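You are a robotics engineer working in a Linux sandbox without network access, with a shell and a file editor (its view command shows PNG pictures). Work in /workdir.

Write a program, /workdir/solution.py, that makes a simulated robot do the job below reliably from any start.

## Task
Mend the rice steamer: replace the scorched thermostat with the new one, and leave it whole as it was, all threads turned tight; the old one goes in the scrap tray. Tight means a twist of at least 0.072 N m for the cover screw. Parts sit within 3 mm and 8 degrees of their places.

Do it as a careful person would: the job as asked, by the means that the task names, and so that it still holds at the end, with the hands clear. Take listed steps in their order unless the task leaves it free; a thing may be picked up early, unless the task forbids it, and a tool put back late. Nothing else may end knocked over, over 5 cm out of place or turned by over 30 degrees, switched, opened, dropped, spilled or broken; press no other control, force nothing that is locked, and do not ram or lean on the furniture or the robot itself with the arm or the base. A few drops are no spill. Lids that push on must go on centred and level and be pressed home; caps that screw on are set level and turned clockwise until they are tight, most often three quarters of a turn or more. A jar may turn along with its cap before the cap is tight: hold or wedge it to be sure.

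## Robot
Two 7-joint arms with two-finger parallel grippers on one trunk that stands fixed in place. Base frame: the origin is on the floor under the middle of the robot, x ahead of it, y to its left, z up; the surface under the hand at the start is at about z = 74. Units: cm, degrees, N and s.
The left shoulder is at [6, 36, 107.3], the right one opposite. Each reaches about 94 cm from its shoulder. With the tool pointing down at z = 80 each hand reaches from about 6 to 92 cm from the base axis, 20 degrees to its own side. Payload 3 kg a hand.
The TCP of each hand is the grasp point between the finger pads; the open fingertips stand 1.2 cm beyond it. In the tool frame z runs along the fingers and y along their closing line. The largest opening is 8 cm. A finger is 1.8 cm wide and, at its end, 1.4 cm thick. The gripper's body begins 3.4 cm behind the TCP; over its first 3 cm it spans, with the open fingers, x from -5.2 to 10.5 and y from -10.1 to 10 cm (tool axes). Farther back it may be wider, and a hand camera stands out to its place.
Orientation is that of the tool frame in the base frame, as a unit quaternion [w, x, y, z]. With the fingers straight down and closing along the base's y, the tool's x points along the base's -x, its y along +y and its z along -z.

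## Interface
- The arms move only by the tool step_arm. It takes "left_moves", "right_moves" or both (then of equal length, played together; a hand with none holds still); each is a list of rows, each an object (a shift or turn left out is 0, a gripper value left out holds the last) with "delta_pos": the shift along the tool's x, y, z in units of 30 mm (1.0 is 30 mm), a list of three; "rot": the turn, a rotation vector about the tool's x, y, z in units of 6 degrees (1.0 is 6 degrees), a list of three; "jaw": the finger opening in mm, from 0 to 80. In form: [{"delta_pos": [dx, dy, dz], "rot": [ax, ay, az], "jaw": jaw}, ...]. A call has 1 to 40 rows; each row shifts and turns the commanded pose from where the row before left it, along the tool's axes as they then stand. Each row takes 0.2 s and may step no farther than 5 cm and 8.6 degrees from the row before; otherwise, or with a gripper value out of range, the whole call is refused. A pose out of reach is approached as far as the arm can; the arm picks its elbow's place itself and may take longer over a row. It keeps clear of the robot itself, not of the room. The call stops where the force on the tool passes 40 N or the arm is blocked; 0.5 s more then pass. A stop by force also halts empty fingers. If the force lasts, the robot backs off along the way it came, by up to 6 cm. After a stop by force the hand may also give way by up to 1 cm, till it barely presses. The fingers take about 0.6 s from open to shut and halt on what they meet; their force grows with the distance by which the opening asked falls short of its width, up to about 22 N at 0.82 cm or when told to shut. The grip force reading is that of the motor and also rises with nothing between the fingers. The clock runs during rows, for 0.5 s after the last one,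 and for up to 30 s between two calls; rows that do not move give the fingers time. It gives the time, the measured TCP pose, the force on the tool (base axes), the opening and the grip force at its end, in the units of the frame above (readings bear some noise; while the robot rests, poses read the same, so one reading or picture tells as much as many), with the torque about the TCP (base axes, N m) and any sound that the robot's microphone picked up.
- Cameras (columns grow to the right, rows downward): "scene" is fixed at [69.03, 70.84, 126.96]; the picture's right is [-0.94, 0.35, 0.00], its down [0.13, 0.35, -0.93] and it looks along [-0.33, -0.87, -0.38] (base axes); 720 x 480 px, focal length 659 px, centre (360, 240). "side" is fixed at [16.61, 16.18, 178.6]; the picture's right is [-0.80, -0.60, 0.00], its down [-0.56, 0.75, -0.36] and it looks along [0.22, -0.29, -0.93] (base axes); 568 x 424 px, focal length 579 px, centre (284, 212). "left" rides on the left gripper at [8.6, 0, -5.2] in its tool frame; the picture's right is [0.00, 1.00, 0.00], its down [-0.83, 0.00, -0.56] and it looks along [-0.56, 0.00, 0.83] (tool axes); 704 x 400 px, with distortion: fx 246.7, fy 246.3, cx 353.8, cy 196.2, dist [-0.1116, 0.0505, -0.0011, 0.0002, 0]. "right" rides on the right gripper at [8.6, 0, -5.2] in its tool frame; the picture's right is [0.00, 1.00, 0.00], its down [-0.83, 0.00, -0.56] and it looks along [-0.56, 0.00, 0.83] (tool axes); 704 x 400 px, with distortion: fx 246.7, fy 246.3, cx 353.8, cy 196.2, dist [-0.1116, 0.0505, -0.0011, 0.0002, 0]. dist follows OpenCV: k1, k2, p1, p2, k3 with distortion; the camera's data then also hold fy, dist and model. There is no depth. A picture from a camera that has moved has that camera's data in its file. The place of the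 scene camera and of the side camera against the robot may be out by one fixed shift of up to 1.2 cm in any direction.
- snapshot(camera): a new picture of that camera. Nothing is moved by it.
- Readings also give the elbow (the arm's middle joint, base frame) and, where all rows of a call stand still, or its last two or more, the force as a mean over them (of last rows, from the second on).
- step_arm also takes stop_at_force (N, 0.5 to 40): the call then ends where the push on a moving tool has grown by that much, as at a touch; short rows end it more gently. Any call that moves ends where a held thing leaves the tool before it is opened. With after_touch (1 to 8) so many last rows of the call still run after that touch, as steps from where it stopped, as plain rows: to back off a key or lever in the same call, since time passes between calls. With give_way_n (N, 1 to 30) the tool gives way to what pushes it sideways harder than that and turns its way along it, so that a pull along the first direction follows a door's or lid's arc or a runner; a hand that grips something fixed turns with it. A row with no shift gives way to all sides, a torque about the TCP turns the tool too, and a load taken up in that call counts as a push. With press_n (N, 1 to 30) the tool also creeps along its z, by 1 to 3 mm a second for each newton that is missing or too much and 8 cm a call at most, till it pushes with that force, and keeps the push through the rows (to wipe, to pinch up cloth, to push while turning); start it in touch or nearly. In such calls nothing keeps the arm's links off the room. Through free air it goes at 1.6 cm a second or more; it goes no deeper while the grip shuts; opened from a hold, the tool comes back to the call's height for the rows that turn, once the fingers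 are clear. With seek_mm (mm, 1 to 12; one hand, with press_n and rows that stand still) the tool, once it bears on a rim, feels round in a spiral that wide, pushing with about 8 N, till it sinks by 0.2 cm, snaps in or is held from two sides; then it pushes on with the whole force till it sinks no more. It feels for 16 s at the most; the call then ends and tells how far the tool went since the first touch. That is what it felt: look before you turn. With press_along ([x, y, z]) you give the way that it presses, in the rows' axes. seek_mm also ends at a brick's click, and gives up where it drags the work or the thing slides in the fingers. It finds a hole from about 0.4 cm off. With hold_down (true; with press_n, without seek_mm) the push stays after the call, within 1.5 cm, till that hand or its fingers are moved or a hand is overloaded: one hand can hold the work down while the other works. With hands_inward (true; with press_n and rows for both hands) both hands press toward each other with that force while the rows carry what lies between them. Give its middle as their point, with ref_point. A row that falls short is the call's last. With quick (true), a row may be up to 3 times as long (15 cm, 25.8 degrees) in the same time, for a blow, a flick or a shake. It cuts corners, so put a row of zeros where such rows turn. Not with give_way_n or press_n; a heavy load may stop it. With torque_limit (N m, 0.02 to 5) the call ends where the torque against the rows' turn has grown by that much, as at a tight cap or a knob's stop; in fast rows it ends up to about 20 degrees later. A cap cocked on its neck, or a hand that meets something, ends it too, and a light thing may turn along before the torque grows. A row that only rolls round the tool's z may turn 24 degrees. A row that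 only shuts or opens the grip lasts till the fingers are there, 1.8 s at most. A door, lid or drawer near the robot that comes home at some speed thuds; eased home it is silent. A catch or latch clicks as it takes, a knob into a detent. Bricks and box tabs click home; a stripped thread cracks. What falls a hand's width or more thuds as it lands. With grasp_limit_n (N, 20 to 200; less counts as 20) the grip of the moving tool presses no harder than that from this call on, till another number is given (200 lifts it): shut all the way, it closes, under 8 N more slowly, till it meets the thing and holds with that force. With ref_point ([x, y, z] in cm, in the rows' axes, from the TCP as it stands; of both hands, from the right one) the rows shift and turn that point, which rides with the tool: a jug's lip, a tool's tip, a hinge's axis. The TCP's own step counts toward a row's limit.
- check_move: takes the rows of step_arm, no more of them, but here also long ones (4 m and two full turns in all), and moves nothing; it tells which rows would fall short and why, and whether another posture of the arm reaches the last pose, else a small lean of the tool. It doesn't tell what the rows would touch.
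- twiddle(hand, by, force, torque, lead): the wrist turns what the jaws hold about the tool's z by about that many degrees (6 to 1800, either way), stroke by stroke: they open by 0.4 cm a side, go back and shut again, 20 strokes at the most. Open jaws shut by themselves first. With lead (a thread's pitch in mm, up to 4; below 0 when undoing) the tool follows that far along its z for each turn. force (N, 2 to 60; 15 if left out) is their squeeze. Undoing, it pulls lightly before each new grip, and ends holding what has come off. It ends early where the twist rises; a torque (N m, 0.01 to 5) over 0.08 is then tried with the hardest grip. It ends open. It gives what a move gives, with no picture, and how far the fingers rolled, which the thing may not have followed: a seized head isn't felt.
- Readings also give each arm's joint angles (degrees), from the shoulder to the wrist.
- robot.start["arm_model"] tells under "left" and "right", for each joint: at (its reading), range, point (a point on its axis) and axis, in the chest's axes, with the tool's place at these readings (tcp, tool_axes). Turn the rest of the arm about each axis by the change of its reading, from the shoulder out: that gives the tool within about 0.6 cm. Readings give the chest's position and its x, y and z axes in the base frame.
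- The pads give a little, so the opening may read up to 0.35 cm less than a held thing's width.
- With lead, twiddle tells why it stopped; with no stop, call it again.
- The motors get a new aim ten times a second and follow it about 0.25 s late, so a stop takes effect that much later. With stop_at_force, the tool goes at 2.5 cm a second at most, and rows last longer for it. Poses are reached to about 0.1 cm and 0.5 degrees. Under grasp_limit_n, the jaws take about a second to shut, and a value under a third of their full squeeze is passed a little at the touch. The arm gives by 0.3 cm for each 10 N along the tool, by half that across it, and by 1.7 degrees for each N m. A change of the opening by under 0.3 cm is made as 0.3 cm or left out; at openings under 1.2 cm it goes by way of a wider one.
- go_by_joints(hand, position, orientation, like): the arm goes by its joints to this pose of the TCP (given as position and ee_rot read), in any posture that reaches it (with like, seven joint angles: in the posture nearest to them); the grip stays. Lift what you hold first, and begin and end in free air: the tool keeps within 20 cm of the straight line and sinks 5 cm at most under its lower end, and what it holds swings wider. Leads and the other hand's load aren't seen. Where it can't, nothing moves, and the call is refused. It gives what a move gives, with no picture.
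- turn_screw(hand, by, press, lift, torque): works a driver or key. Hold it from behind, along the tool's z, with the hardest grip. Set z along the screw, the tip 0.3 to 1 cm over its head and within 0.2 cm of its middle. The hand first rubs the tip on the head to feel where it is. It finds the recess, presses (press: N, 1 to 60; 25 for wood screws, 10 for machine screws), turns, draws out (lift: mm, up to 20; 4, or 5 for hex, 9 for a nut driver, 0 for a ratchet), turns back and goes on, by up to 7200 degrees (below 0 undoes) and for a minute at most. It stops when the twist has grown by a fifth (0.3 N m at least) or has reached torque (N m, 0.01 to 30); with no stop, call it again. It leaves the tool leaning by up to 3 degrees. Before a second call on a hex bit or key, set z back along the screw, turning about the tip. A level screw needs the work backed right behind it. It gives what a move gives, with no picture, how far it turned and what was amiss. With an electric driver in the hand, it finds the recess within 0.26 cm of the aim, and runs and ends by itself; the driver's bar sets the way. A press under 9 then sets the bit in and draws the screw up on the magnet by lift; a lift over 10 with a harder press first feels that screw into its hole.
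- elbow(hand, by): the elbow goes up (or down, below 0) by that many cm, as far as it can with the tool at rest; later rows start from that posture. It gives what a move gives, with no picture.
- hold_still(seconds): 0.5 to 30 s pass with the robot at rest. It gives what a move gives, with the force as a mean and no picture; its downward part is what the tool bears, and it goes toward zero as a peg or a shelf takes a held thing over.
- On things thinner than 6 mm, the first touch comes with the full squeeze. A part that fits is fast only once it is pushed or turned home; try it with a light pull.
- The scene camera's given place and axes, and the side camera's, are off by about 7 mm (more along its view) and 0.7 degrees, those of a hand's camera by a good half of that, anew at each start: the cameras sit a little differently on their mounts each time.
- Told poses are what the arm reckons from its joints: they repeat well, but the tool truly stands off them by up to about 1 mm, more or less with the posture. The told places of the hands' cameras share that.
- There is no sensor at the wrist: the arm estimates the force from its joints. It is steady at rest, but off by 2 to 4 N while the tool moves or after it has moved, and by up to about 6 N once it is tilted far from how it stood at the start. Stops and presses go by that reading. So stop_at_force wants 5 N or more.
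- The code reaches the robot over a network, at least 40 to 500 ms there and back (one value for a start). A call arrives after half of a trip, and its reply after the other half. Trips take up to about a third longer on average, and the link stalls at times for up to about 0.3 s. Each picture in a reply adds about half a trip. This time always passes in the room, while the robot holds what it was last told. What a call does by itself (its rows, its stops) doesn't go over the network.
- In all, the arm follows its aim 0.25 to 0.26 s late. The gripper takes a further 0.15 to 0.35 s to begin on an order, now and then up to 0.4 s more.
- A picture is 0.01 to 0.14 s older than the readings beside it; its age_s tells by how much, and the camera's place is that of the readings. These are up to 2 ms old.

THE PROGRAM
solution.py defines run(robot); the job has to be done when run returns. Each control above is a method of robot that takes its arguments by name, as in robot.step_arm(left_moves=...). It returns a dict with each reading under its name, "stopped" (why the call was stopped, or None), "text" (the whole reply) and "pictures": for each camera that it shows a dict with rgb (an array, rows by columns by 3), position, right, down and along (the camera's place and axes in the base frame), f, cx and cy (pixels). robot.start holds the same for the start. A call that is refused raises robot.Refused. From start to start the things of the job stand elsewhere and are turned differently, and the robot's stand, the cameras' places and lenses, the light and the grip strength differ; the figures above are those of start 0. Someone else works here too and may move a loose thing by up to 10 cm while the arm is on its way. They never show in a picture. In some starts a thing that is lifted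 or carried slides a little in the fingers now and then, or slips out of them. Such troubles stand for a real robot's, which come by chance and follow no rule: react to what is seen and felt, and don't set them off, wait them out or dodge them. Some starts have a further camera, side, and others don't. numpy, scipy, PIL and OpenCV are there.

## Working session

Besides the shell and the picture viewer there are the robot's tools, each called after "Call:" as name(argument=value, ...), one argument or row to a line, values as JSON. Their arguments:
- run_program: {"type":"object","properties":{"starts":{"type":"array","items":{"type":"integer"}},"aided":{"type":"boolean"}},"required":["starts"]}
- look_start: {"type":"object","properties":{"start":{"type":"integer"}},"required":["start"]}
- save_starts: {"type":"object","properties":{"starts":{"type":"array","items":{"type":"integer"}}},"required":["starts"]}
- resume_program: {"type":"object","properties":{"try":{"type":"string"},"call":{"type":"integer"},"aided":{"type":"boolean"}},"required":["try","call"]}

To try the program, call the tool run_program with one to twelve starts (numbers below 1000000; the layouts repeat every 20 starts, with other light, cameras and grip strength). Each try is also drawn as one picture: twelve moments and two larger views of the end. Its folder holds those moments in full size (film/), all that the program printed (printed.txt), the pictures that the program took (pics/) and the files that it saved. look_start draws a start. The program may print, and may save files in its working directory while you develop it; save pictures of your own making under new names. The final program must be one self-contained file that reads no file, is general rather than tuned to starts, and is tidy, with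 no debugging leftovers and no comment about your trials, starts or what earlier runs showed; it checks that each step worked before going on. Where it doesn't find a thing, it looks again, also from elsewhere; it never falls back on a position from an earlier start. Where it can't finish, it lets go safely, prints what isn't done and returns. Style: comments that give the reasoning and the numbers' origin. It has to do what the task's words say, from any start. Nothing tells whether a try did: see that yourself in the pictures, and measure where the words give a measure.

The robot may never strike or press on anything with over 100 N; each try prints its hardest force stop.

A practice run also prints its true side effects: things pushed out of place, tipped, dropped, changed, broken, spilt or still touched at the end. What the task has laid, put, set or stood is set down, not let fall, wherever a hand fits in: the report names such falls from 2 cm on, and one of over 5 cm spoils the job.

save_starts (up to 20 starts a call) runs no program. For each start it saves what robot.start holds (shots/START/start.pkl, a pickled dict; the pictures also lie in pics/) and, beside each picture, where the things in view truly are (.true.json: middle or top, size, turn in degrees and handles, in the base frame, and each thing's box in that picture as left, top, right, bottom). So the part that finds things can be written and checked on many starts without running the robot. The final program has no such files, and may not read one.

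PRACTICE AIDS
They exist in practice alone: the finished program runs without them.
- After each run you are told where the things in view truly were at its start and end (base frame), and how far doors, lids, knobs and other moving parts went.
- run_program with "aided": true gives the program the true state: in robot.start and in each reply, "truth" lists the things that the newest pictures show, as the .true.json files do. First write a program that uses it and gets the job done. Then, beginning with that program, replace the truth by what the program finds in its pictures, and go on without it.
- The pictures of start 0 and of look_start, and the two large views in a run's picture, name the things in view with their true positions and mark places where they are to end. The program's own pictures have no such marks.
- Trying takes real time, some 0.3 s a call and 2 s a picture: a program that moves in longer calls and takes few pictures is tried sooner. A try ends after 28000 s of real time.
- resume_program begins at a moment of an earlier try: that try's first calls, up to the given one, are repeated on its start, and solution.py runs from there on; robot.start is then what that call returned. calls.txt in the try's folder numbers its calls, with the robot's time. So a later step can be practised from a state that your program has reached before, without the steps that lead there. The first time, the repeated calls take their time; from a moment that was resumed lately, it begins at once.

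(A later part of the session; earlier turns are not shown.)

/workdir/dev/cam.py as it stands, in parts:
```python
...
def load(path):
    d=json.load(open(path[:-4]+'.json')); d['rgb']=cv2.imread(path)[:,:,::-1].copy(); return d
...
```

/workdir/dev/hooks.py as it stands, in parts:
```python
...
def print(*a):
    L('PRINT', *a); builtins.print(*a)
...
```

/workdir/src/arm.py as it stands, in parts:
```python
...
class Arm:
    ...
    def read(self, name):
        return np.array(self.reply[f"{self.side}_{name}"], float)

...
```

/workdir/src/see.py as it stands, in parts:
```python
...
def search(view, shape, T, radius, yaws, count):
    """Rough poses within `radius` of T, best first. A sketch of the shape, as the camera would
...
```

```bash
cd /workdir && grep -n "STEP scrap_old" runs/038_start159/log.txt | head -2; awk '/STEP scrap_old/{f=1} f' runs/038_start159/log.txt | cut -c1-230 | head -60
```

```text
478:  665 STEP scrap_old [] floors 75.24 75.22
  665 STEP scrap_old [] floors 75.24 75.22
  666     r scrap_old/pick/jaws n2 [ 54.98 -30.98  28.02] y-0.2 F [ 0.   1.1 -0.4] Tz 0.04 gap 4.82 J[-20  -8  25] J7 3.1 E[ 10 -34 140]    
  670     r pick/hover/travel n15 [47.81 13.43 22.17] y0.2 F [ 0.4  3.  -0.5] Tz 0.07 gap 4.82 J[14 28 41] J7 62.7 E[ 25 -26 132]    
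  672     r hover/travel/move n4 [47.91 13.4  17.86] y0.2 F [0.1 1.1 0.8] Tz 0.1 gap 4.82 J[15 32 40] J7 65.2 E[ 26 -25 131]    
  672    LOOK v058_r_scrap-old_spot drift 0.021
  672   SPOT old thermostat [47.83 13.58 10.  ] y0.1 l0.0 moved 0.21 [0.72, 0.73, 0.17, 0.23, 0.1, 0.07, 0.09] 0.2s scorch [47.9, 13.5, 87.1] y-90.0 t0
  675     r lift/grasp/move n3 [47.85 13.53 14.87] y0.2 F [0.3 1.4 0.9] Tz 0.12 gap 4.82 J[16 35 38] J7 66.4 E[ 27 -25 129]    
  677     r grasp/settle/move n3 [47.86 13.53 14.87] y0.2 F [0.5 1.4 0.8] Tz 0.12 gap 4.82 J[16 35 38] J7 66.4 E[ 27 -25 129]    
  679     r lift/grasp/move n7 [47.77 13.63 12.41] y-0.3 F [0.8 2.4 0. ] Tz 0.09 gap 4.82 J[18 38 36] J7 67.7 E[ 28 -24 128]    
  680     r grasp/settle/move n3 [47.85 13.63 12.37] y0.2 F [-0.5  2.7  0.2] Tz 0.09 gap 4.82 J[18 38 36] J7 67.3 E[ 28 -24 128]    
  682     r grasp/close/jaws n2 [47.85 13.6  12.37] y0.2 F [-0.3  1.3  0. ] Tz 0.1 gap 3.83 J[18 38 36] J7 67.3 E[ 28 -24 128]    
  684     r grasp/close/jaws n2 [47.85 13.56 12.38] y0.2 F [ 0.   1.  -0.4] Tz 0.12 gap 3.67 J[18 37 36] J7 67.3 E[ 28 -24 128]    
  685     r lift/grasp/close n1 [47.85 13.56 12.38] y0.2 F [ 0.3  2.2 -0.2] Tz 0.12 gap 3.67 J[17 37 36] J7 67.2 E[ 28 -24 128]    
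  686     r scrap_old/pick/lift n5 [47.83 13.54 13.21] y0.2 F [-0.3  1.5 -2.1] Tz -0.01 gap 3.67 J[17 37 36] J7 66.9 E[ 28 -24 129]  scorch [47.9, 13.5, 88.0] y-90.0 t0  
  688     r pick/lift/move n5 [47.91 13.55 15.33] y0.2 F [ 0.2  0.6 -0.7] Tz 0.12 gap 3.67 J[16 35 38] J7 65.9 E[ 27 -25 130]  scorch [47.9, 13.5, 90.1] y-90.0 t0  
  692     r scrap_old/hover/travel n16 [38.98 -8.39 21.84] y90.0 F [ 1.1  3.2 -0.9] Tz 0.15 gap 3.67 J[-76  27 115] J7 -25.9 E[ 16 -45 137] LEANT  on something, up to 133 N chest positio scorch [39.0, -8.4, 96.6] y0.0 t1 STOP in r
  692 PRINT Trying again: the right hand was stopped on its way.
  695     r scrap_old/pick n2 [38.97 -8.56 21.87] y90.1 F [-0.1  1.5 -1.1] Tz 0.14 gap 3.67 J[-105   15  144] J7 -41.0 E[ 10 -39 140]  scorch [39.0, -8.6, 96.6] y0.0 t1  EXTRA hardest press of base, trunk or arm so far: 31 N
  697     r scrap_old/hover/travel n4 [ 37.81 -11.78  21.94] y90.1 F [ 0.5  2.1 -1.7] Tz 0.04 gap 3.67 J[-105   21  141] J7 -39.0 E[ 10 -43 139]  scorch [37.8, -11.8, 96.7] y0.0 t0  EXTRA hardest press of base, trunk or arm so far
  698     r travel/unwind/move n4 [ 37.81 -11.64  24.5 ] y90.3 F [-0.7  2.1 -1. ] Tz 0.13 gap 3.67 J[-105   25  142] J7 -37.8 E[  9 -45 139] LEANT  on something, up to 28 N chest position scorch [37.8, -11.7, 99.3] y0.0 t0 STOP in
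  698 PRINT Trying again: the right hand was stopped on its way.
  701     r scrap_old/pick n2 [ 37.85 -11.78  24.49] y90.3 F [ 0.5  1.7 -0.9] Tz 0.11 gap 3.67 J[-114   23  151] J7 -42.2 E[  7 -43 139]  scorch [37.9, -11.8, 99.3] y0.0 t0  EXTRA hardest press of base, trunk or arm so far: 31 N
  703     r scrap_old/hover/travel n4 [ 37.82 -11.86  24.47] y89.8 F [ 0.7  2.5 -0.7] Tz 0.14 gap 3.67 J[-114   22  151] J7 -41.7 E[  7 -43 139]  scorch [37.8, -11.9, 99.2] y0.0 t0  EXTRA hardest press of base, trunk or arm so far
  705     r travel/unwind/move n4 [ 37.8  -11.84  26.24] y89.8 F [-0.5  2.  -1.2] Tz 0.07 gap 3.67 J[-115   24  153] J7 -41.6 E[  7 -43 139] LEANT  on something, up to 29 N chest position scorch [37.8, -11.9, 101.0] y0.0 t0 STOP i
  705 PRINT Trying again: the right hand was stopped on its way.
  707     r scrap_old/pick n2 [ 37.78 -11.84  26.24] y89.8 F [-0.6  2.3 -1.1] Tz 0.11 gap 3.67 J[-115   24  152] J7 -41.6 E[  7 -43 139]  scorch [37.8, -11.9, 101.0] y0.0 t0  EXTRA hardest press of base, trunk or arm so far: 31 N
  709     r scrap_old/hover/travel n4 [ 37.88 -11.89  26.24] y89.8 F [ 0.   1.9 -0.9] Tz 0.09 gap 3.67 J[-113   25  151] J7 -40.9 E[  7 -44 139]  scorch [37.9, -11.9, 101.0] y0.0 t0  EXTRA hardest press of base, trunk or arm so fa
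  711     r travel/unwind/move n4 [ 37.89 -11.95  27.26] y89.9 F [-1.1  2.1 -0.3] Tz 0.1 gap 3.67 J[-116   25  154] J7 -42.1 E[  6 -44 139] LEANT  on something, up to 35 N chest position scorch [37.9, -12.0, 102.0] y0.0 t1 STOP in
  711 PRINT Trying again: the right hand was stopped on its way.
  713     r scrap_old/pick n2 [ 37.89 -11.95  27.26] y89.9 F [-1.   1.9 -0.4] Tz 0.11 gap 3.67 J[-116   25  154] J7 -42.1 E[  6 -44 139]  scorch [37.9, -12.0, 102.0] y0.0 t1  EXTRA hardest press of base, trunk or arm so far: 31 N
  715     r scrap_old/hover/travel n4 [ 37.85 -11.85  27.25] y89.8 F [-0.6  1.2 -1.6] Tz 0.12 gap 3.67 J[-114   25  152] J7 -41.7 E[  7 -44 139]  scorch [37.9, -11.9, 102.0] y0.0 t0  EXTRA hardest press of base, trunk or arm so fa
  716     r travel/unwind/move n4 [ 37.85 -11.71  28.01] y89.8 F [ 0.5  1.5 -2. ] Tz 0.19 gap 3.67 J[-113   26  151] J7 -40.9 E[  7 -44 139] LEANT  on something, up to 29 N chest position scorch [37.9, -11.8, 102.8] y0.0 t0 STOP i
  716 PRINT Trying again: the right hand was stopped on its way.
  719     r scrap_old/pick n2 [ 37.91 -11.79  28.02] y89.8 F [ 0.9  2.1 -0.5] Tz 0.11 gap 3.67 J[-126   24  163] J7 -46.3 E[  5 -42 139]  scorch [37.9, -11.8, 102.8] y0.0 t0  EXTRA hardest press of base, trunk or arm so far: 31 N
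  721     r scrap_old/hover/travel n4 [ 37.76 -11.86  28.  ] y89.8 F [ 1.7  1.8 -0.3] Tz 0.15 gap 3.67 J[-126   24  163] J7 -46.2 E[  5 -42 139]  scorch [37.8, -11.9, 102.8] y0.0 t0  EXTRA hardest press of base, trunk or arm so fa
  722     r travel/unwind/move n4 [ 37.78 -11.78  30.65] y90.0 F [-0.8  1.7 -1.5] Tz 0.07 gap 3.67 J[-119   28  157] J7 -43.3 E[  5 -44 139] LEANT  on something, up to 28 N chest position scorch [37.8, -11.8, 105.4] y0.0 t0 STOP i
  722 PRINT Stopped: the right hand was stopped on its way. Not done: put the old thermostat in the tray; seat the new thermostat; put back the spring; put back the lever; put back the cover; tighten the first screw; tighten the s
  725     r make_way/park/travel n10 [ 38.14 -12.18  30.54] y90.2 F [ 0.   2.3 -0.5] Tz 0.14 gap 3.67 J[-118   27  156] J7 -43.7 E[  5 -44 139] LEANT  on something, up to 45 N chest position scorch [38.2, -12.2, 105.3] y0.0 t0 STO
  725 PRINT The left hand is not clear: the right hand was stopped on its way.
  727     r set_aside/set_down/travel n12 [ 38.06 -12.22  30.44] y87.6 F [ 1.   2.3 -0.5] Tz 0.13 gap 3.67 J[-118   27  156] J7 -40.7 E[  5 -44 139] LEANT  on something, up to 30 N chest position scorch [38.1, -12.3, 105.2] y-3.0 
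  727 PRINT The right hand is not clear: the right hand was stopped on its way.
  727 END elbow 0.02
```

```bash
cd /workdir && python3 -c "
import pickle,numpy as np
np.set_printoptions(precision=3,suppress=True,linewidth=200)
m=pickle.load(open('shots/0/start.pkl','rb'))['arm_model']
for s in ('left','right'):
  print(s)
  for k,v in m[s].items(): print(' ',k,v)
"; ls dev
```

```text
left
  at [8.5, -13.46, 5.38, 133.11, 1.45, 60.31, 13.04]
  range [[-164.0, 164.0], [-99.0, 99.0], [-164.0, 164.0], [6.0, 174.0], [-164.0, 164.0], [-33.0, 179.0], [-209.0, 119.0]]
  point [[6.0, 36.0, 0.0], [6.0, 36.0, 0.0], [-1.27, 37.09, 30.73], [6.51, 35.14, 32.64], [42.94, 26.5, 20.78], [42.94, 26.5, 20.78], [51.52, 24.52, 10.08]]
  axis [[0.0, 0.0, -1.0], [0.1478, 0.989, 0.0], [0.2302, -0.0344, -0.9725], [0.2374, 0.9712, 0.0218], [-0.8463, 0.1958, 0.4955], [0.2252, 0.9743, -0.0002], [0.0002, 0.0002, 1.0]]
  slides [False, False, False, False, False, False, False]
  tcp [51.51, 24.52, 0.08]
  tool_axes [[-1.0, -0.0004, 0.0002], [-0.0004, 1.0, -0.0002], [-0.0002, -0.0002, -1.0]]
right
  at [14.78, -5.92, 5.53, 114.67, 0.6, 71.25, 20.11]
  range [[-164.0, 164.0], [-99.0, 99.0], [-164.0, 164.0], [6.0, 174.0], [-164.0, 164.0], [-33.0, 179.0], [-209.0, 119.0]]
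  point [[6.0, -36.0, 0.0], [6.0, -36.0, 0.0], [2.85, -36.83, 31.43], [10.54, -33.98, 32.28], [47.15, -20.5, 27.73], [47.15, -20.5, 27.73], [55.41, -17.47, 17.02]]
  axis [[0.0, 0.0, 1.0], [-0.2552, 0.9669, 0.0], [-0.0997, -0.0263, 0.9947], [-0.3467, 0.9379, -0.0099], [0.8891, 0.3252, -0.3219], [-0.3435, 0.9391, 0.0], [-0.0006, -0.0002, -1.0]]
  slides [False, False, False, False, False, False, False]
  tcp [55.41, -17.48, 7.02]
  tool_axes [[-1.0, 0.0004, 0.0006], [0.0004, 1.0, -0.0002], [-0.0006, -0.0002, -1.0]]
brief.py
calall.py
cam.py
crop.py
e2.py
eng.py
final.py
hooks.py
lib0.py
mkstate.py
mont.py
mounts.pkl
pk.py
skel.py
st.py
sub.py
t1.py
t_bat.py
t_fine.py
t_hand.py
t_over.py
t_room.py
t_room2.py
t_sp.py
t_sp2.py
t_sp3.py
turns.py
x1.py
x2.py
x3.py
x4.py
x5.py
x6.py
```

```bash
cd /workdir && cat > dev/wind.py <<'E'
import sys,glob,re,numpy as np
rows=[]
for run in sys.argv[1:]:
  for d in sorted(glob.glob('/workdir/runs/%s_start*'%run),key=lambda s:int(s.split('start')[1])):
    try: L=open(d+'/log.txt').read().split('\n')
    except Exception: continue
    last={};S=None;o=[];ex=99;ey=99;w=0
    for l in L:
        m=re.search(r'SPOT cover \[ *(\S+) +(\S+)',l)
        if m and S is None: S=(float(m[1]),float(m[2]))
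        m=re.match(r' *(\d+) +([lr]) (\S+) n\d+ \[ *(\S+) +(\S+) +(\S+) *\] y(\S+) .*J\[ *(\S+) +(\S+) +(\S+)\] J7 (\S+) E\[ *(\S+) +(\S+) +(\S+)\]',l)
        if not m: continue
        t,a,who=m[1],m[2],m[3]; v=np.array(m.groups()[3:],float)
        if a=='r' and S: ey=min(ey,v[9]-(S[1]-55))
        ex=min(ex,v[8]); w=max(w,abs(v[4]-v[6]))
        if a in last:
            u=last[a]; dw=(v[4]-v[6])-(u[4]-u[6])
            if abs(dw)>35 and abs(v[4]-v[6])>45 and int(t)<1e9: o.append('   %s %s %s %s y%d J%s -> %s y%d J%s E%s'%(t,a,who,u[:3].round(),u[3],u[4:8],v[:3].round(),v[3],v[4:8],v[8:11]))
        last[a]=v
    print(d.split('/')[-1],S,'ex',ex,'ey room %.0f'%ey,'wind',w)
    for x in o[:3]: print(x)
E
python3 dev/wind.py 033 038
```

```text
033_start132 (57.72, 3.82) ex 0.0 ey room 13 wind 68.0
   142 l undo/begin_screw [58. 11. 24.] y0 J[ 5. 10. 21. 29.] -> [58. 11. 24.] y134 J[ -14.    12.    41.  -193.3] E[ 20.  34. 137.]
   282 l undo/begin_screw [58. -4. 24.] y0 J[28.  24.  11.  40.8] -> [58. -4. 24.] y121 J[  -2.    32.    47.  -184.7] E[ 28.  31. 131.]
   298 l undo/stroke [58. -4. 23.] y32 J[34.  24.   4.  71.1] -> [58. -4. 23.] y121 J[  -1.    31.    46.  -184.8] E[ 28.  31. 131.]
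033_start133 (57.62, 8.74) ex -1.0 ey room 10 wind 64.0
   285 l undo/begin_screw [58.  1. 24.] y0 J[24.  19.  12.  37.1] -> [58.  1. 24.] y125 J[  -5.    24.    44.  -186.9] E[ 25.  32. 134.]
   312 l undo/stroke [58.  1. 23.] y36 J[29.  19.   5.  71.3] -> [58.  1. 23.] y125 J[  -4.    24.    43.  -187.4] E[ 25.  32. 134.]
   326 l undo/stroke [58.  1. 23.] y35 J[30.  19.   4.  71.6] -> [58.  1. 23.] y126 J[  -4.    24.    42.  -187.4] E[ 25.  32. 134.]
033_start134 (57.51, 8.94) ex 0.0 ey room 10 wind 67.0
   304 l undo/begin_screw [58.  1. 24.] y0 J[25.  18.  10.  36.8] -> [58.  1. 24.] y126 J[  -4.    23.    42.  -187.6] E[ 25.  32. 134.]
   975 l tighten/stroke [58.  1. 23.] y67 J[ 23.   19.   12.  103.8] -> [58.  1. 23.] y153 J[ -11.    28.    50.  -156.6] E[ 26.  33. 133.]
   988 l tighten/stroke [58.  1. 23.] y-23 J[14. 20. 22. 17.] -> [58.  1. 23.] y123 J[ -13.    30.    54.  -185.3] E[ 27.  34. 132.]
033_start135 (52.93, 3.69) ex -1.0 ey room 10 wind 76.0
   297 l undo/begin_screw [53. -4. 24.] y0 J[27.  17.  15.  44.3] -> [53. -4. 24.] y118 J[  -2.    23.    47.  -187.3] E[ 24.  31. 134.]
   314 l undo/stroke [53. -4. 23.] y29 J[32.  18.   9.  71.6] -> [53. -4. 23.] y119 J[  -1.    24.    46.  -187.2] E[ 24.  30. 134.]
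   838 r fetch_driver/hand_over/travel [37. -8.  4.] y89 J[ 39.   15.    6.  -69.3] -> [45. -0. 31.] y90 J[ 55.  -11.  -18.  -99.7] E[  9. -36. 140.]
033_start136 (53.03, 8.82) ex 0.0 ey room 8 wind 72.0
   1008 l tighten/stroke [53.  1. 23.] y64 J[ 18.  13.  20. 106.] -> [53.  1. 23.] y151 J[ -13.    20.    53.  -157.7] E[ 23.  33. 135.]
   1020 l tighten/stroke [53.  1. 23.] y-25 J[10.  14.  28.  16.8] -> [53.  1. 23.] y120 J[ -15.    21.    56.  -187.4] E[ 23.  34. 135.]
   1036 l tighten/stroke [53.  1. 23.] y33 J[18.  14.  20.  74.4] -> [53.  1. 23.] y122 J[ -13.    21.    53.  -187.3] E[ 23.  33. 135.]
033_start137 (52.71, 8.55) ex 0.0 ey room 9 wind 68.0
   1152 l tighten/stroke [53.  1. 23.] y64 J[ 19.   13.   19.  105.4] -> [53.  1. 23.] y151 J[ -11.   20.   51. -159.] E[ 22.  33. 135.]
   1167 l tighten/stroke [53.  1. 23.] y-25 J[11.  14.  27.  16.2] -> [53.  1. 23.] y121 J[ -14.    21.    54.  -188.6] E[ 23.  33. 135.]
   1184 l tighten/stroke [53.  1. 23.] y34 J[19.  13.  19.  74.9] -> [53.  1. 23.] y122 J[ -12.   20.   51. -188.] E[ 22.  33. 135.]
033_start138 (57.49, 9.11) ex 0.0 ey room 9 wind 68.0
   280 l undo/begin_screw [58.  1. 24.] y0 J[25.  18.  10.  37.2] -> [58.  1. 24.] y125 J[  -4.    24.    42.  -187.6] E[ 25.  32. 134.]
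   950 l tighten/stroke [58.  1. 23.] y66 J[ 22.   20.   13.  103.6] -> [58.  1. 23.] y153 J[ -12.    28.    51.  -156.6] E[ 26.  34. 133.]
   965 l tighten/stroke [58.  1. 23.] y-23 J[14.  20.  22.  17.1] -> [58.  1. 23.] y122 J[ -14.    30.    54.  -185.6] E[ 27.  34. 132.]
033_start139 (47.51, 13.59) ex 0.0 ey room 5 wind 44.0
033_start142 (47.67, 13.14) ex -1.0 ey room 5 wind 51.0
   280 l undo/stroke [48. 21. 24.] y57 J[  7.  -12.   12.   74.1] -> [48. 21. 24.] y147 J[  33.   -12.   -13.  -190.5] E[  8.  37. 140.]
   296 l undo/stroke [48. 21. 24.] y57 J[  8.  -11.   11.   74.8] -> [48. 21. 24.] y147 J[  33.   -12.   -14.  -190.3] E[  8.  37. 140.]
033_start146 (57.78, 13.09) ex 0.0 ey room 6 wind 36.0
033_start148 (52.42, 13.49) ex 0.0 ey room 6 wind 62.0
033_start149 (47.26, 13.04) ex -1.0 ey room 5 wind 56.0
038_start146 (57.76, 13.07) ex 0.0 ey room 6 wind 36.0
038_start148 (52.43, 13.48) ex -1.0 ey room 6 wind 45.0
038_start150 (48.1, 8.35) ex -1.0 ey room 7 wind 69.0
   840 r fetch_driver/hand_over/travel [32. -3.  4.] y89 J[ 43.   15.   11.  -52.8] -> [45.  0. 31.] y89 J[ 53.  -10.  -16.  -98.7] E[  9. -36. 140.]
038_start151 (52.68, 3.65) ex -4.0 ey room 9 wind 80.0
   296 l undo/begin_screw [53. -4. 24.] y0 J[28.  17.  14.  43.7] -> [53. -4. 24.] y119 J[  -2.    23.    46.  -187.7] E[ 24.  31. 134.]
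   814 r fetch_driver/hand_over/travel [37. -8.  4.] y88 J[ 42.   15.    4.  -70.7] -> [45. -0. 31.] y90 J[ 59.  -11.  -21.  -99.1] E[  9. -36. 140.]
   1012 l tighten/stroke [53. -4. 23.] y59 J[ 24.   18.   18.  104.6] -> [53. -4. 23.] y146 J[ -10.    29.    56.  -154.2] E[ 26.  32. 133.]
038_start152 (57.49, 3.61) ex 0.0 ey room 14 wind 69.0
   148 l undo/begin_screw [58. 11. 24.] y0 J[ 5.  11.  22.  29.8] -> [58. 11. 24.] y133 J[ -15.    13.    42.  -192.8] E[ 20.  34. 137.]
   165 l undo/stroke [58. 11. 23.] y43 J[14.  11.  12.  71.4] -> [58. 11. 23.] y133 J[ -10.    13.    37.  -193.8] E[ 20.  33. 137.]
   301 l undo/begin_screw [58. -4. 24.] y0 J[28.  24.  11.  41.2] -> [58. -4. 24.] y121 J[  -2.    31.    47.  -184.3] E[ 27.  31. 131.]
038_start153 (57.72, 8.07) ex 0.0 ey room 10 wind 66.0
   296 l undo/begin_screw [58.  1. 24.] y0 J[25.  18.  10.  36.7] -> [58.  1. 24.] y126 J[  -4.    23.    42.  -188.2] E[ 24.  32. 134.]
038_start154 (57.91, 8.39) ex -1.0 ey room 10 wind 68.0
   1213 l tighten/stroke [58.  1. 23.] y67 J[ 23.   19.   12.  105.3] -> [58.  1. 23.] y154 J[ -11.    28.    51.  -155.6] E[ 26.  33. 133.]
   1234 l tighten/stroke [58.  1. 23.] y-22 J[14.  20.  22.  17.5] -> [58.  1. 23.] y123 J[ -14.   30.   54. -185.] E[ 27.  34. 132.]
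   1251 l tighten/stroke [58.  1. 23.] y36 J[23. 19. 12. 74.] -> [58.  1. 23.] y125 J[ -11.   28.   51. -184.] E[ 27.  34. 133.]
038_start155 (53.05, 3.14) ex 0.0 ey room 15 wind 61.0
   317 l undo/begin_screw [53. -4. 24.] y0 J[27.  17.  14.  43.9] -> [53. -4. 24.] y119 J[  -2.   23.   47. -187.] E[ 24.  31. 134.]
   658 r pick/hover/travel [ 43. -22.   8.] y-59 J[16.   5.   4.  81.5] -> [ 59. -16.  22.] y89 J[ 39.   10.  -18.  -71.4] E[ 18. -30. 137.]
038_start156 (52.36, 8.21) ex 0.0 ey room 11 wind 70.0
   1017 l tighten/stroke [53.  1. 23.] y64 J[ 18.   13.   19.  105.2] -> [53.  1. 23.] y151 J[ -12.    20.    52.  -158.5] E[ 22.  33. 135.]
   1030 l tighten/stroke [53.  1. 23.] y-25 J[11.  14.  27.  16.6] -> [53.  1. 23.] y121 J[ -15.   21.   55. -187.] E[ 23.  33. 135.]
   1044 l tighten/stroke [53.  1. 23.] y34 J[19. 13. 19. 75.] -> [53.  1. 23.] y122 J[ -13.    20.    53.  -187.4] E[ 23.  33. 135.]
038_start157 (52.85, 7.92) ex 0.0 ey room 5 wind 88.0
   787 r hover/find/travel [ 45. -20.   7.] y88 J[  0.   11.   19.  -57.7] -> [ 51. -20.  28.] y0 J[-21.    6.   38.   16.5] E[ 17. -35. 138.]
   815 r pick/hover/travel [ 45. -20.   7.] y89 J[ 11.   10.   10.  -62.3] -> [ 46. -19.  22.] y-77 J[-13.  -14.   39.  104.4] E[  6. -31. 140.]
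   821 r hover/travel/move [ 45. -19.  27.] y-77 J[-12.  -20.   38.   99.9] -> [ 45. -19.   7.] y-77 J[ 41.   12.  -16.  118.5] E[ 18. -28. 137.]
038_start158 (57.58, 8.08) ex 0.0 ey room 10 wind 68.0
   345 l undo/begin_screw [58.  1. 24.] y0 J[24.  18.  10.  36.9] -> [58.  1. 24.] y125 J[  -4.    24.    43.  -187.7] E[ 25.  32. 134.]
   1207 l tighten/stroke [58.  1. 23.] y66 J[ 23.   19.   13.  104.7] -> [58.  1. 23.] y153 J[ -11.    28.    51.  -155.7] E[ 26.  33. 133.]
   1222 l tighten/stroke [58.  1. 23.] y-23 J[14.  20.  22.  17.1] -> [58.  1. 23.] y122 J[ -13.    30.    54.  -185.6] E[ 27.  34. 132.]
038_start159 (47.48, 13.7) ex 0.0 ey room -4 wind 289.0
   692 r scrap_old/hover/travel [48. 14. 15.] y0 J[16.  35.  38.  65.9] -> [39. -8. 22.] y90 J[-76.   27.  115.  -25.9] E[ 16. -45. 137.]
   695 r scrap_old/pick [39. -8. 22.] y90 J[-76.   27.  115.  -25.9] -> [39. -9. 22.] y90 J[-105.   15.  144.  -41.] E[ 10. -39. 140.]
```

```bash
cd /workdir && grep -n -B3 -A3 -E "E\[ *-[2-9]" runs/038_start151/log.txt | cut -c1-190 | head -24; echo; grep -h "UNWIND" runs/03[138]_*/log.txt | cut -c1-200 | head -12; echo; awk '/STEP scrap_old/{f=1} f' runs/033_start149/log.txt | grep -E "travel" | cut -c1-170 | head -8
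```

```text
349-  452     l hand_over/park/travel n13 [55.04 43.97 28.  ] y0.2 F [-0.5  1.4 -0.2] Tz -0.01 gap 4.99 J[  1  -6 -10] J7 -8.1 E[ 11  37 140]    
350-  453     r return_driver/pick n2 [44.95 -0.02 31.02] y90.8 F [0.1 0.4 4.3] Tz 0.24 gap 0.55 J[  3 -11  31] J7 -103.4 E[  7 -32 140]    
351-  455     r set_aside/set_down/travel n8 [36.75 -7.82 22.05] y89.1 F [0.5 0.  2.8] Tz 0.11 gap 0.55 J[ -4 -23  47] J7 -71.2 E[ -1 -30 139]    
352:  457     r travel/unwind/move n4 [36.62 -7.85 27.02] y89.1 F [ 0.2 -1.  -0.1] Tz 0.1 gap 0.55 J[ -2 -29  42] J7 -70.8 E[ -4 -30 138]    
353-  458    UNWIND right [ -4.2 -22.6  47.  152.   31.9  43.6 -71.2] [  9.  -25.2  31.8 149.4  23.9  50.3 -65.4] [36.64 -7.84 27.01] None
354-  460     r set_down/travel/move n8 [36.55 -7.88  3.89] y89.1 F [-0.3 -1.   0.2] Tz 0.15 gap 0.55 J[16 17 22] J7 -43.0 E[ 21 -28 135]    
355-  464     r set_aside/set_down/touch n22 [36.77 -7.89  1.27] y89.1 F [-0.5 -0.1  0.5] Tz 0.24 gap 0.55 J[20 22 17] J7 -42.1 E[ 23 -27 134]   STOP in row 1 the force on the tool changed b

   48    UNWIND left [  3.8  -6.   29.5 132.1   3.7  53.3  30.8] [ 32.6  -8.4   1.1 127.9   0.3  60.7  33.5] [47.33  8.29 32.  ] None
   78    UNWIND right [ 24.8   3.6  28.3 120.4  -1.6  56.4 -36.1] [ 24.6   0.5  28.3 116.1   0.1  63.4 -37.4] [39.39  8.11 33.09] None
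   87    UNWIND right [  12.4   19.6   37.   112.4  -15.1   52.7 -123. ] [  40.1   12.4    7.3  109.8   -2.1   58.  -131.7] [47.31  8.19 27.07] None
  569    UNWIND right [ 21.8  14.8  28.5 116.7  -9.3  50.7  55.6] [ 48.4   9.4   0.7 113.9  -0.3  56.8  49.4] [44.56  8.29 27.02] None
  792    UNWIND left [  7.4  -0.3  26.  134.7   0.2  45.7  33.3] [ 29.3  -4.8   4.  131.7   0.4  53.1  33.1] [47.8   8.52 26.96] None
  880    UNWIND right [ 37.4 -19.1 -36.3 141.5 -13.6  54.8 -79.3] [  5.3 -18.9  -5.  137.1  -1.6  61.7 -88.6] [ 50.16 -35.97  32.99] None
 1055    UNWIND left [ 10.1   1.5  28.9 124.3  -1.   54.1  39.6] [ 29.1  -1.8   9.8 120.3   0.3  61.3  38.7] [47.85  2.16 32.08] None
   46    UNWIND left [   1.4   15.    28.1  116.4   -9.5   50.7 -145.2] [  26.1    9.7    2.2  113.5   -0.6   56.7 -151.2] [57.93  8.17 26.99] None
   92    UNWIND right [ 21.6  17.5  26.5 103.1  -8.8  61.5 -38.7] [ 44.3  13.7   1.4  98.8  -0.2  67.6 -44.3] [49.97  8.92 32.95] None
  901    UNWIND left [  0.7  14.8  28.4 116.7  -9.2  50.7  34.3] [ 25.    9.5   2.9 114.   -0.5  56.6  28.3] [57.92  8.61 26.92] None
   88    UNWIND right [  25.2   26.    28.   101.3  -14.3   56.1 -120.8] [  47.6   20.3    2.5   98.4   -0.8   61.4 -129.1] [47.97 13.84 27.08] None
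 1120    UNWIND left [  7.   -3.6  27.3 130.2   1.9  53.   33.1] [ 27.   -6.4   7.3 126.    0.8  60.3  33.8] [48.03  7.21 31.86] None

  602     l make_way/park/travel n13 [54.99 43.94 28.12] y0.3 F [-0.1 -0.9 -1.8] Tz -0.07 gap 2.37 J[  2  -6 -11] J7 -7.8 E[ 11  37 140]  spring [55.0, 43.9, 102.5] y-90.
  607     r pick/hover/travel n15 [47.98 13.33 22.09] y0.3 F [0.4 0.7 1. ] Tz -0.11 gap 4.81 J[13 29 42] J7 63.1 E[ 25 -26 132]    
  609     r hover/travel/move n4 [48.01 13.36 17.9 ] y0.2 F [ 1.   0.1 -0.7] Tz -0.07 gap 4.81 J[14 33 41] J7 65.2 E[ 26 -25 130]    
  627     r scrap_old/hover/travel n11 [ 37.54 -12.05  21.93] y-0.2 F [ 1.   1.6 -0.6] Tz -0.17 gap 3.66 J[ -1 -22  39] J7 22.9 E[  0 -31 139]  scorch [37.7, -12.1, 96.7]
  629     r hover/travel/move n6 [ 37.78 -12.15   8.25] y0.2 F [ 1.4  1.4 -1.5] Tz -0.06 gap 3.66 J[-9  7 43] J7 47.1 E[ 17 -32 138]  scorch [37.9, -12.2, 83.1] y-90.0 t1
  631     r scrap_old/set_down/travel n4 [ 37.93 -12.1    8.22] y0.2 F [-0.2  1.2 -2. ] Tz -0.04 gap 3.66 J[-9  8 42] J7 47.4 E[ 17 -32 138]  scorch [38.1, -12.1, 83.0] y
  632     r set_down/travel/move n3 [ 37.91 -12.06   5.28] y0.7 F [0.8 2.2 0. ] Tz -0.07 gap 3.66 J[-2 14 32] J7 58.3 E[ 21 -32 136]  scorch [38.0, -12.1, 80.1] y-89.0 t1
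  645     r pick/hover/travel n12 [58.71 -5.2  22.05] y-0.3 F [1.6 1.6 1.5] Tz 0.04 gap 4.76 J[-10  22  43] J7 43.4 E[ 24 -33 134]    
```

```bash
cd /workdir && cat > dev/wind2.py <<'E'
import sys,glob,re,numpy as np,collections
st=collections.defaultdict(list)
for run in sys.argv[1:]:
  for d in sorted(glob.glob('/workdir/runs/%s_start*'%run)):
    if '038_start159' in d: continue
    try: L=open(d+'/log.txt').read().split('\n')
    except Exception: continue
    last={};step=''
    for l in L:
        if ' STEP ' in l: step=l.split()[2]
        m=re.match(r' *(\d+) +([lr]) (\S+) n\d+ \[ *(\S+) +(\S+) +(\S+) *\] y(\S+) .*J\[ *(\S+) +(\S+) +(\S+)\] J7 (\S+) E\[ *(\S+) +(\S+) +(\S+)\]',l)
        if not m: continue
        t,a,who=m[1],m[2],m[3]; v=np.array(m.groups()[3:],float)
        if who.endswith('travel'): st[a,step,who.split('/')[-2]].append((v[5]*np.sin(np.radians(v[6])),v[6],v[5],v[8]))
for k,v in sorted(st.items()):
    v=np.array(v)
    if len(v)>15: print(k,len(v),'side %.0f..%.0f J3 %.0f..%.0f J2 %.0f..%.0f ex %.0f'%(v[:,0].min(),v[:,0].max(),v[:,1].min(),v[:,1].max(),v[:,2].min(),v[:,2].max(),v[:,3].min()))
E
python3 dev/wind2.py 031 033 038
```

```text
('l', 'calibrate', 'calibrate') 245 side -6..9 J3 -11..29 J2 -23..30 ex 2
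('l', 'calibrate', 'hover') 39 side -2..4 J3 -4..19 J2 -6..20 ex 10
('l', 'calibrate', 'park') 35 side -1..2 J3 -6..6 J2 -21..7 ex 6
('l', 'find_steamer', 'park') 35 side 0..1 J3 -14..-1 J2 -10..-4 ex 6
('l', 'put_back_cover', 'hover') 58 side -4..8 J3 -9..25 J2 -13..28 ex 9
('l', 'put_back_cover', 'put_back_cover') 28 side -2..8 J3 -6..26 J2 -4..24 ex 11
('l', 'put_back_spring', 'hover') 32 side -2..4 J3 -6..16 J2 -4..20 ex 11
('l', 'put_back_spring', 'put_back_spring') 32 side -5..8 J3 -11..25 J2 -4..28 ex 11
('l', 'put_in', 'park') 34 side -0..3 J3 -14..4 J2 -24..1 ex 6
('l', 'return_driver', 'hand_over') 62 side -5..15 J3 -2..64 J2 -18..17 ex 3
('l', 'return_driver', 'park') 62 side -1..1 J3 -14..5 J2 -11..5 ex 6
('l', 'scrap_old', 'park') 24 side 0..1 J3 -12..-1 J2 -9..-3 ex 6
('l', 'survey', 'survey') 35 side -1..5 J3 -2..16 J2 -12..20 ex 14
('l', 'take_off_cover', 'hover') 34 side -1..4 J3 -6..14 J2 -4..20 ex 11
('l', 'take_off_cover', 'set_down') 34 side -0..1 J3 -8..4 J2 -10..8 ex 9
('l', 'take_out_lever', 'park') 34 side 0..1 J3 -12..-1 J2 -10..-2 ex 6
('l', 'take_out_spring', 'hover') 34 side -2..4 J3 -7..15 J2 -4..21 ex 11
('l', 'tighten', 'gauge_driver') 112 side -6..9 J3 -9..30 J2 -23..29 ex 1
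('l', 'tighten', 'hand_over') 28 side -9..7 J3 1..55 J2 -25..8 ex 0
('l', 'tighten', 'park') 28 side -1..2 J3 -8..6 J2 -20..2 ex 5
('l', 'undo', 'gauge_driver') 142 side -9..4 J3 -4..31 J2 -24..24 ex 0
('l', 'undo', 'hand_over') 35 side -9..10 J3 8..56 J2 -25..12 ex 0
('r', 'calibrate', 'calibrate') 245 side -10..24 J3 -16..43 J2 -8..40 ex 13
('r', 'calibrate', 'hover') 35 side -4..8 J3 -10..20 J2 11..35 ex 19
('r', 'calibrate', 'park') 35 side -0..2 J3 -6..4 J2 -16..1 ex 5
('r', 'find_steamer', 'find_steamer') 35 side -0..5 J3 8..18 J2 -1..19 ex 12
('r', 'put_back_cover', 'park') 28 side -3..3 J3 -15..20 J2 -24..-2 ex 5
('r', 'put_back_spring', 'park') 32 side -3..14 J3 -18..25 J2 -44..3 ex 5
('r', 'put_in', 'find') 26 side -3..25 J3 -20..40 J2 5..62 ex 16
('r', 'put_in', 'hover') 180 side -9..34 J3 -35..54 J2 -27..46 ex 5
('r', 'return_driver', 'hand_over') 62 side -12..5 J3 -14..56 J2 -21..1 ex 2
('r', 'return_driver', 'park') 28 side -1..3 J3 -11..11 J2 -22..-4 ex 5
('r', 'return_driver', 'set_down') 62 side -17..7 J3 7..47 J2 -23..22 ex -1
('r', 'scrap_old', 'hover') 72 side -14..22 J3 -15..42 J2 -23..39 ex 0
('r', 'scrap_old', 'set_down') 34 side -5..11 J3 -15..42 J2 -9..22 ex 14
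('r', 'survey', 'survey') 35 side -3..9 J3 9..25 J2 -11..30 ex 18
('r', 'take_off_cover', 'park') 34 side -5..3 J3 -7..35 J2 -22..-5 ex 5
('r', 'take_out_lever', 'hover') 40 side -6..18 J3 -13..50 J2 -11..34 ex 18
('r', 'take_out_lever', 'set_down') 37 side -6..7 J3 -5..37 J2 -14..15 ex 8
('r', 'take_out_spring', 'park') 34 side -4..3 J3 -8..30 J2 -22..9 ex 5
('r', 'tighten', 'hand_over') 28 side -32..4 J3 -21..64 J2 -39..4 ex 7
('r', 'tighten', 'hover') 29 side -6..8 J3 -13..36 J2 -35..17 ex 4
('r', 'tighten', 'park') 28 side -2..9 J3 -26..13 J2 -36..-6 ex 5
('r', 'undo', 'hand_over') 36 side -15..6 J3 15..65 J2 -17..16 ex 6
('r', 'undo', 'hover') 37 side -15..5 J3 7..48 J2 -22..21 ex -1
('r', 'undo', 'park') 36 side -4..2 J3 -7..27 J2 -20..-2 ex 5
```

```bash
cd /workdir && cat > dev/fk.py <<'E'
import pickle,numpy as np
from scipy.spatial.transform import Rotation as Ro
from scipy.optimize import least_squares
M=pickle.load(open('/workdir/shots/0/start.pkl','rb'))['arm_model']
def fk(side,q):
    m=M[side]; T=np.eye(4)
    for a,p,ax,x in zip(m['at'],m['point'],m['axis'],q):
        R=Ro.from_rotvec(np.array(ax)/np.linalg.norm(ax)*(x-a),degrees=True).as_matrix(); A=np.eye(4); A[:3,:3]=R; A[:3,3]=p-R@p; T=T@A
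    E=np.eye(4); E[:3,:3]=np.array(m['tool_axes']).T; E[:3,3]=m['tcp']
    T=T@E; T[2,3]+=107.29-75.2; return T
def ik(side,T,q0,j3):
    def f(x):
        q=np.insert(x,2,j3); A=fk(side,q); return np.r_[A[:3,3]-T[:3,3],Ro.from_matrix(A[:3,:3].T@T[:3,:3]).as_rotvec(degrees=True)]
    r=least_squares(f,np.delete(q0,2)); return np.insert(r.x,2,j3)
if __name__=='__main__':
  np.set_printoptions(precision=1,suppress=True)
  for p in ((37,-8,22),(47.8,13.5,22),(57,13,22),(45,-20,22),(55,-31,28),(38,-12,22)):
    T=np.diag([-1.,1,-1,1]); T[:3,3]=p
    qa=ik('right',T,np.array([20,5,0,120,0,60,20.]),0)
    q=qa.copy()
    for j3 in range(10,71,10):
        q=ik('right',T,q-np.array([10,0,0,0,0,0,0]),j3)
        if j3 in (40,70):
            P=np.array([fk('right',q+(qa-q)*s)[:3,3]-p for s in np.linspace(0,1,11)])
            print(p,q,'dev',P.min(0),P.max(0))
E
python3 dev/fk.py
```

```text
(37, -8, 22) [  2.9 -17.7  40.  149.7  16.   45.2  30.2] dev [-0. -0.  0.] [0.  0.1 0.8]
(37, -8, 22) [-27.8 -38.   70.  147.1  43.7  56.8   9.8] dev [-0.4 -0.   0. ] [0.  0.8 5.5]
(47.8, 13.5, 22) [ 14.9  28.6  40.  101.7 -21.4  57.6  63.1] dev [-0.5 -0.2 -1.7] [0. 0. 0.]
(47.8, 13.5, 22) [ -5.6  47.6  70.   99.3 -48.   69.   77.7] dev [-3.6 -0.6 -7.7] [-0.   0.2  0. ]
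(57, 13, 22) [ 13.7  40.4  40.   84.3 -27.3  65.3  58.4] dev [-0.7 -0.1 -2.2] [ 0.  0. -0.]
(57, 13, 22) [ -2.   58.3  70.   81.9 -54.9  77.6  70.2] dev [-4.5 -0.  -7.9] [ 0.  1. -0.]
(45, -20, 22) [-16.9 -16.9  40.  149.   15.3  45.1  10.9] dev [-0. -0.  0.] [0.1 0.1 0.8]
(45, -20, 22) [-47.6 -36.2  70.  146.6  42.2  55.7  -8.9] dev [-0.1 -0.   0. ] [0.1 0.9 5.3]
(55, -31, 28) [-35.   -8.9  40.  132.4   7.   54.6   0.6] dev [ 0. -0. -0.] [0.  0.  0.5]
(55, -31, 28) [-67.5 -20.8  70.  131.6  23.1  58.  -11.5] dev [-0.1 -0.  -0. ] [0.  0.4 3.9]
(38, -12, 22) [ -1.8 -21.6  40.  152.6  19.2  46.   22.5] dev [-0. -0. -0.] [0.  0.1 0.9]
(38, -12, 22) [-33.3 -46.6  70.  149.3  50.4  62.3  -0.5] dev [-0.7 -0.  -0. ] [0.  0.9 6.4]
```

```bash
cd /workdir && awk '/STEP undo/{n++} n==1' runs/038_start146/log.txt | grep -E "undo/stroke n[12][0-9]|DEPTH|PRINT" | grep -v -E "n1[0-5] " | cut -c1-260 | sed -e 's/E\[[^]]*\]//; s/J\[[^]]*\]//' | head -40
```

```text
  170     l undo/stroke n23 [57.78 21.13 22.43] y58.8 F [0.1 1.7 8.2] Tz -0.3 gap 3.12  J7 75.5   screw [57.8, 21.1, 89.9] y152.0 t0 ; screw [57.8, 5.9, 89.9] y-90.0 t0 ; screw [58.1, 21.0, 95.1] y-32.0 t83  
  170   DEPTH was 0.08 now 0.17
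  184     l undo/stroke n23 [57.75 21.15 22.48] y58.7 F [0.5 2.  7.9] Tz -0.11 gap 3.12  J7 75.1   screw [57.8, 21.1, 90.0] y63.0 t0 ; screw [57.8, 5.9, 89.9] y-90.0 t0 ; screw [58.1, 21.0, 95.1] y-32.0 t83  
  184   DEPTH was 0.17 now 0.22
  200     l undo/stroke n23 [57.72 21.19 22.55] y59.0 F [0.4 1.2 9.1] Tz -0.2 gap 3.12  J7 75.2   screw [57.8, 21.1, 90.1] y-26.0 t0 ; screw [57.8, 5.9, 89.9] y-90.0 t0 ; screw [58.1, 21.0, 95.2] y-31.0 t83  
  200   DEPTH was 0.22 now 0.29
  215     l undo/stroke n23 [57.74 21.17 22.59] y58.7 F [0.4 2.1 8.1] Tz -0.3 gap 3.12  J7 75.3   screw [57.8, 21.1, 90.1] y-112.0 t0 ; screw [57.8, 5.9, 89.9] y-90.0 t0 ; screw [58.1, 21.0, 95.2] y-30.0 t83  
  215   DEPTH was 0.29 now 0.33
  232     l undo/stroke n23 [57.75 21.19 22.65] y58.9 F [0.5 1.1 8.8] Tz -0.2 gap 3.1  J7 75.2   screw [57.8, 21.1, 90.2] y158.0 t0 ; screw [57.8, 5.9, 89.9] y-90.0 t0 ; screw [58.1, 21.0, 95.3] y-32.0 t83  
  232   DEPTH was 0.33 now 0.39
  247     l undo/stroke n23 [57.7  21.15 22.7 ] y58.6 F [0.7 1.3 8. ] Tz -0.15 gap 3.1  J7 74.8   screw [57.8, 21.1, 90.2] y66.0 t0 ; screw [57.8, 5.9, 89.9] y-90.0 t0 ; screw [58.1, 21.0, 95.4] y-29.0 t82  
  247   DEPTH was 0.39 now 0.44
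  265     l undo/stroke n23 [57.79 21.09 22.77] y58.8 F [1.2 2.1 7. ] Tz -0.21 gap 3.1  J7 75.3   screw [57.8, 21.1, 90.3] y-23.0 t0 ; screw [57.8, 5.9, 89.9] y-90.0 t0 ; screw [58.1, 20.9, 95.4] y-26.0 t83  
  265   DEPTH was 0.44 now 0.51
  280     l undo/stroke n23 [57.69 21.13 22.79] y58.8 F [2.8 0.6 5.5] Tz -0.28 gap 3.1  J7 75.1   screw [57.8, 21.1, 90.3] y-112.0 t0 ; screw [57.8, 5.9, 89.9] y-90.0 t0 ; screw [58.1, 21.0, 95.5] y-25.0 t82  
  280   DEPTH was 0.51 now 0.53
  294     l undo/stroke n23 [57.93 21.02 22.75] y-125.9 F [0.7 0.5 0.8] Tz -0.04 gap 3.15  J7 -109.2   screw [57.8, 21.1, 90.3] y-128.0 t0 ; screw [57.8, 5.9, 89.9] y-90.0 t0 ; screw [57.6, 21.3, 95.5] y134.0 t82 STOP in row 1 the torque 
  294   DEPTH was 0.53 now 0.49
  303     l undo/stroke n20 [57.93 20.93 22.73] y-112.8 F [-0.4  1.1  1.3] Tz -0.19 gap 3.19  J7 -95.5   screw [57.8, 21.1, 90.3] y-127.0 t0 ; screw [57.8, 5.9, 89.9] y-90.0 t0 ; screw [57.6, 21.2, 95.5] y131.0 t82 STOP in row 6 the to
  303   DEPTH was 0.49 now 0.47
  313     l undo/stroke n23 [57.72 20.99 22.73] y165.8 F [ 1.3 -0.2  0.2] Tz -0.2 gap 3.34  J7 -177.6   screw [57.8, 21.1, 90.3] y-126.0 t0 ; screw [57.8, 5.9, 89.9] y-90.0 t0 ; screw [57.9, 21.4, 95.5] y45.0 t82 STOP in row 5 the torq
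  313   DEPTH was 0.47 now 0.47
  342     l undo/stroke n23 [58.03 21.   22.7 ] y172.0 F [-0.2  0.1  0.6] Tz -0.08 gap 3.5  J7 -170.9   screw [57.8, 21.1, 90.3] y-127.0 t0 ; screw [57.9, 5.9, 89.9] y-90.0 t0 ; screw [58.0, 21.3, 95.5] y52.0 t83 STOP in row 5 the torq
  342   DEPTH was 0.47 now 0.44
  351     l undo/stroke n23 [57.92 21.09 22.68] y-179.1 F [-0.5  1.3  0. ] Tz -0.15 gap 3.55  J7 -162.6   screw [57.8, 21.1, 90.3] y-126.0 t0 ; screw [57.9, 5.9, 89.9] y-90.0 t0 ; screw [57.9, 21.4, 95.5] y45.0 t82 STOP in row 5 the to
  351   DEPTH was 0.44 now 0.42
  362 PRINT Trying again: the screwdriver or the cover has shifted.
  389     l undo/stroke n23 [57.77 21.05 22.65] y-173.3 F [ 0.2  0.4 -0.1] Tz -0.14 gap 3.57  J7 -156.2   screw [57.8, 21.1, 90.3] y-126.0 t0 ; screw [57.9, 5.9, 89.9] y-89.0 t0 ; screw [57.9, 21.3, 95.5] y42.0 t81 STOP in row 8 the to
  389   DEPTH was 0.42 now 0.52
  398     l undo/stroke n23 [57.71 20.97 22.62] y-153.2 F [-0.1  2.1  1.4] Tz -0.02 gap 3.55  J7 -135.5   screw [57.8, 21.1, 90.3] y-126.0 t0 ; screw [57.9, 5.9, 89.9] y-89.0 t0 ; screw [57.8, 21.2, 95.5] y47.0 t80 STOP in row 6 the to
  398   DEPTH was 0.52 now 0.49
  408     l undo/stroke n22 [57.82 21.03 22.58] y-147.5 F [0.9 0.1 0. ] Tz -0.06 gap 3.59  J7 -130.0   screw [57.8, 21.1, 90.3] y-127.0 t0 ; screw [57.9, 5.9, 89.9] y-89.0 t0 ; screw [57.8, 21.2, 95.5] y47.0 t79 STOP in row 5 the torqu
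  408   DEPTH was 0.49 now 0.45
  417     l undo/stroke n21 [57.86 21.12 22.54] y-136.9 F [ 1.3 -0.2 -0.1] Tz -0.18 gap 3.53  J7 -120.4   screw [57.8, 21.1, 90.3] y-126.0 t0 ; screw [57.9, 5.9, 89.9] y-89.0 t0 ; screw [57.8, 21.2, 95.5] y50.0 t80 STOP in row 5 the to
  417   DEPTH was 0.45 now 0.41
  427     l undo/stroke n21 [57.87 21.08 22.51] y-118.2 F [-0.5  0.3  1.2] Tz -0.17 gap 3.42  J7 -101.1   screw [57.8, 21.1, 90.3] y-126.0 t0 ; screw [57.9, 5.9, 89.9] y-89.0 t0 ; screw [57.8, 21.0, 95.5] y59.0 t78 STOP in row 6 the to
  427   DEPTH was 0.41 now 0.38
  432 PRINT Trying again: the screwdriver or the cover has shifted.
  458     l undo/stroke n23 [57.78 20.92 22.52] y158.8 F [ 0.9 -0.1 -0.1] Tz -0.07 gap 3.5  J7 -183.5   screw [57.7, 21.1, 90.3] y-126.0 t0 ; screw [57.9, 5.9, 89.9] y-89.0 t0 ; screw [57.5, 21.0, 95.5] y-27.0 t78 STOP in row 5 the tor
  458   DEPTH was 0.38 now 0.55
```

```bash
cd /workdir && cat dev/turns.py; python3 dev/turns.py 038 | cut -c1-200 | head -30
```

```text
import sys,glob,re,numpy as np
run=sys.argv[1]
for d in sorted(glob.glob('/workdir/runs/%s_start*'%run),key=lambda s:int(s.split('start')[1])):
    o=d.split('start')[1]; last={}; key=None
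    for l in open(d+'/log.txt'):
        if 'STEP undo' in l or 'STEP tighten' in l: o+='\n   '+l.split()[2][0]+('1' if '-7.6' not in l else '2')+':'; i=0 if '-7.6' not in l else 1; sg=1 if 'undo' in l else -1
        if re.search(r'/stroke n|twist n',l) and 'screw' in l:
            S=re.findall(r'screw \[([-\d.]+), ([-\d.]+), ([-\d.]+)\] y([-\d.]+) t(\d+)',l); S=sorted([list(map(float,s)) for s in S if float(s[2])<92],key=lambda s:-s[1])
            if len(S)<2: o+=' ?'; continue
            if '/stroke n' in l: o+=' %d%s'%((sg*(S[i][3]-last.get(i,-90))+20)%360-20,'!' if 'STOP' in l else '')
            last={0:S[0][3],1:S[1][3]}
    print(o.replace('\n   ',' |'))
146 |u1: 242 271 271 274 270 268 271 271 -16! 1! 1! -1! 1! 0! 0! -1! 1! 0! 0! 0! -8!
148 |u1: 243 270 270 271 270 270 271 270 273 |u2: 228 270 270 271 271 269 271 269 273 |t1: 239 269 179 228 224 ? ? ? ? ? ? ? ? ? ? |t2: 256 268 270 270 270 270 270 155!
150 |u1: 238 272 270 271 272 269 270 270 274 |u2: ? ? ? ? ? ? ? ? ? |t1: 244 269 270 269 270 269 271 204! |t2: ? ? ? ? ? ? ? ? ? ? ? ?
151 |u1: 230 272 271 269 270 271 269 270 275 |u2: 218 271 271 270 271 270 269 271 271 |t1: 242 267 270 270 270 269 270 166! |t2: 241 210 266 268 270 271 270 235!
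152 |u1: 228 271 271 270 271 270 270 271 273 |u2: 219 271 271 270 271 183 268 267 275
153 |u1: 237 272 271 270 270 272 269 269 273 |u2: 225 270 271 271 270 270 269 270 272
154 |u1: 238 275 269 270 269 269 269 272 272 |u2: 224 273 271 270 269 269 270 270 271 |t1: 240 268 269 269 270 270 270 182! |t2: 239 212 267 268 270 270 270 236!
155 |u1: 232 271 270 270 270 270 273 269 272 |u2: 218 271 270 272 271 270 270 268 273
156 |u1: 239 274 270 180 269 271 269 271 271 |u2: 223 270 271 269 271 269 272 271 271 |t1: 243 268 269 269 270 270 269 201! |t2: 243 209 268 269 269 270 270 250!
157 |u1: 238 273 269 270 271 268 272 270 272 |u2: 222 270 270 270 271 270 183 181 266
158 |u1: 237 271 270 270 272 182 269 268 272 |u2: 225 272 270 269 269 273 268 269 275 |t1: 238 269 268 270 270 270 270 189! |t2: 242 208 268 269 269 270 270 242!
159 |u1: 247 270 271 269 270 271 272 270 271 |u2: 226 270 270 271 269 270 271 272 272
```

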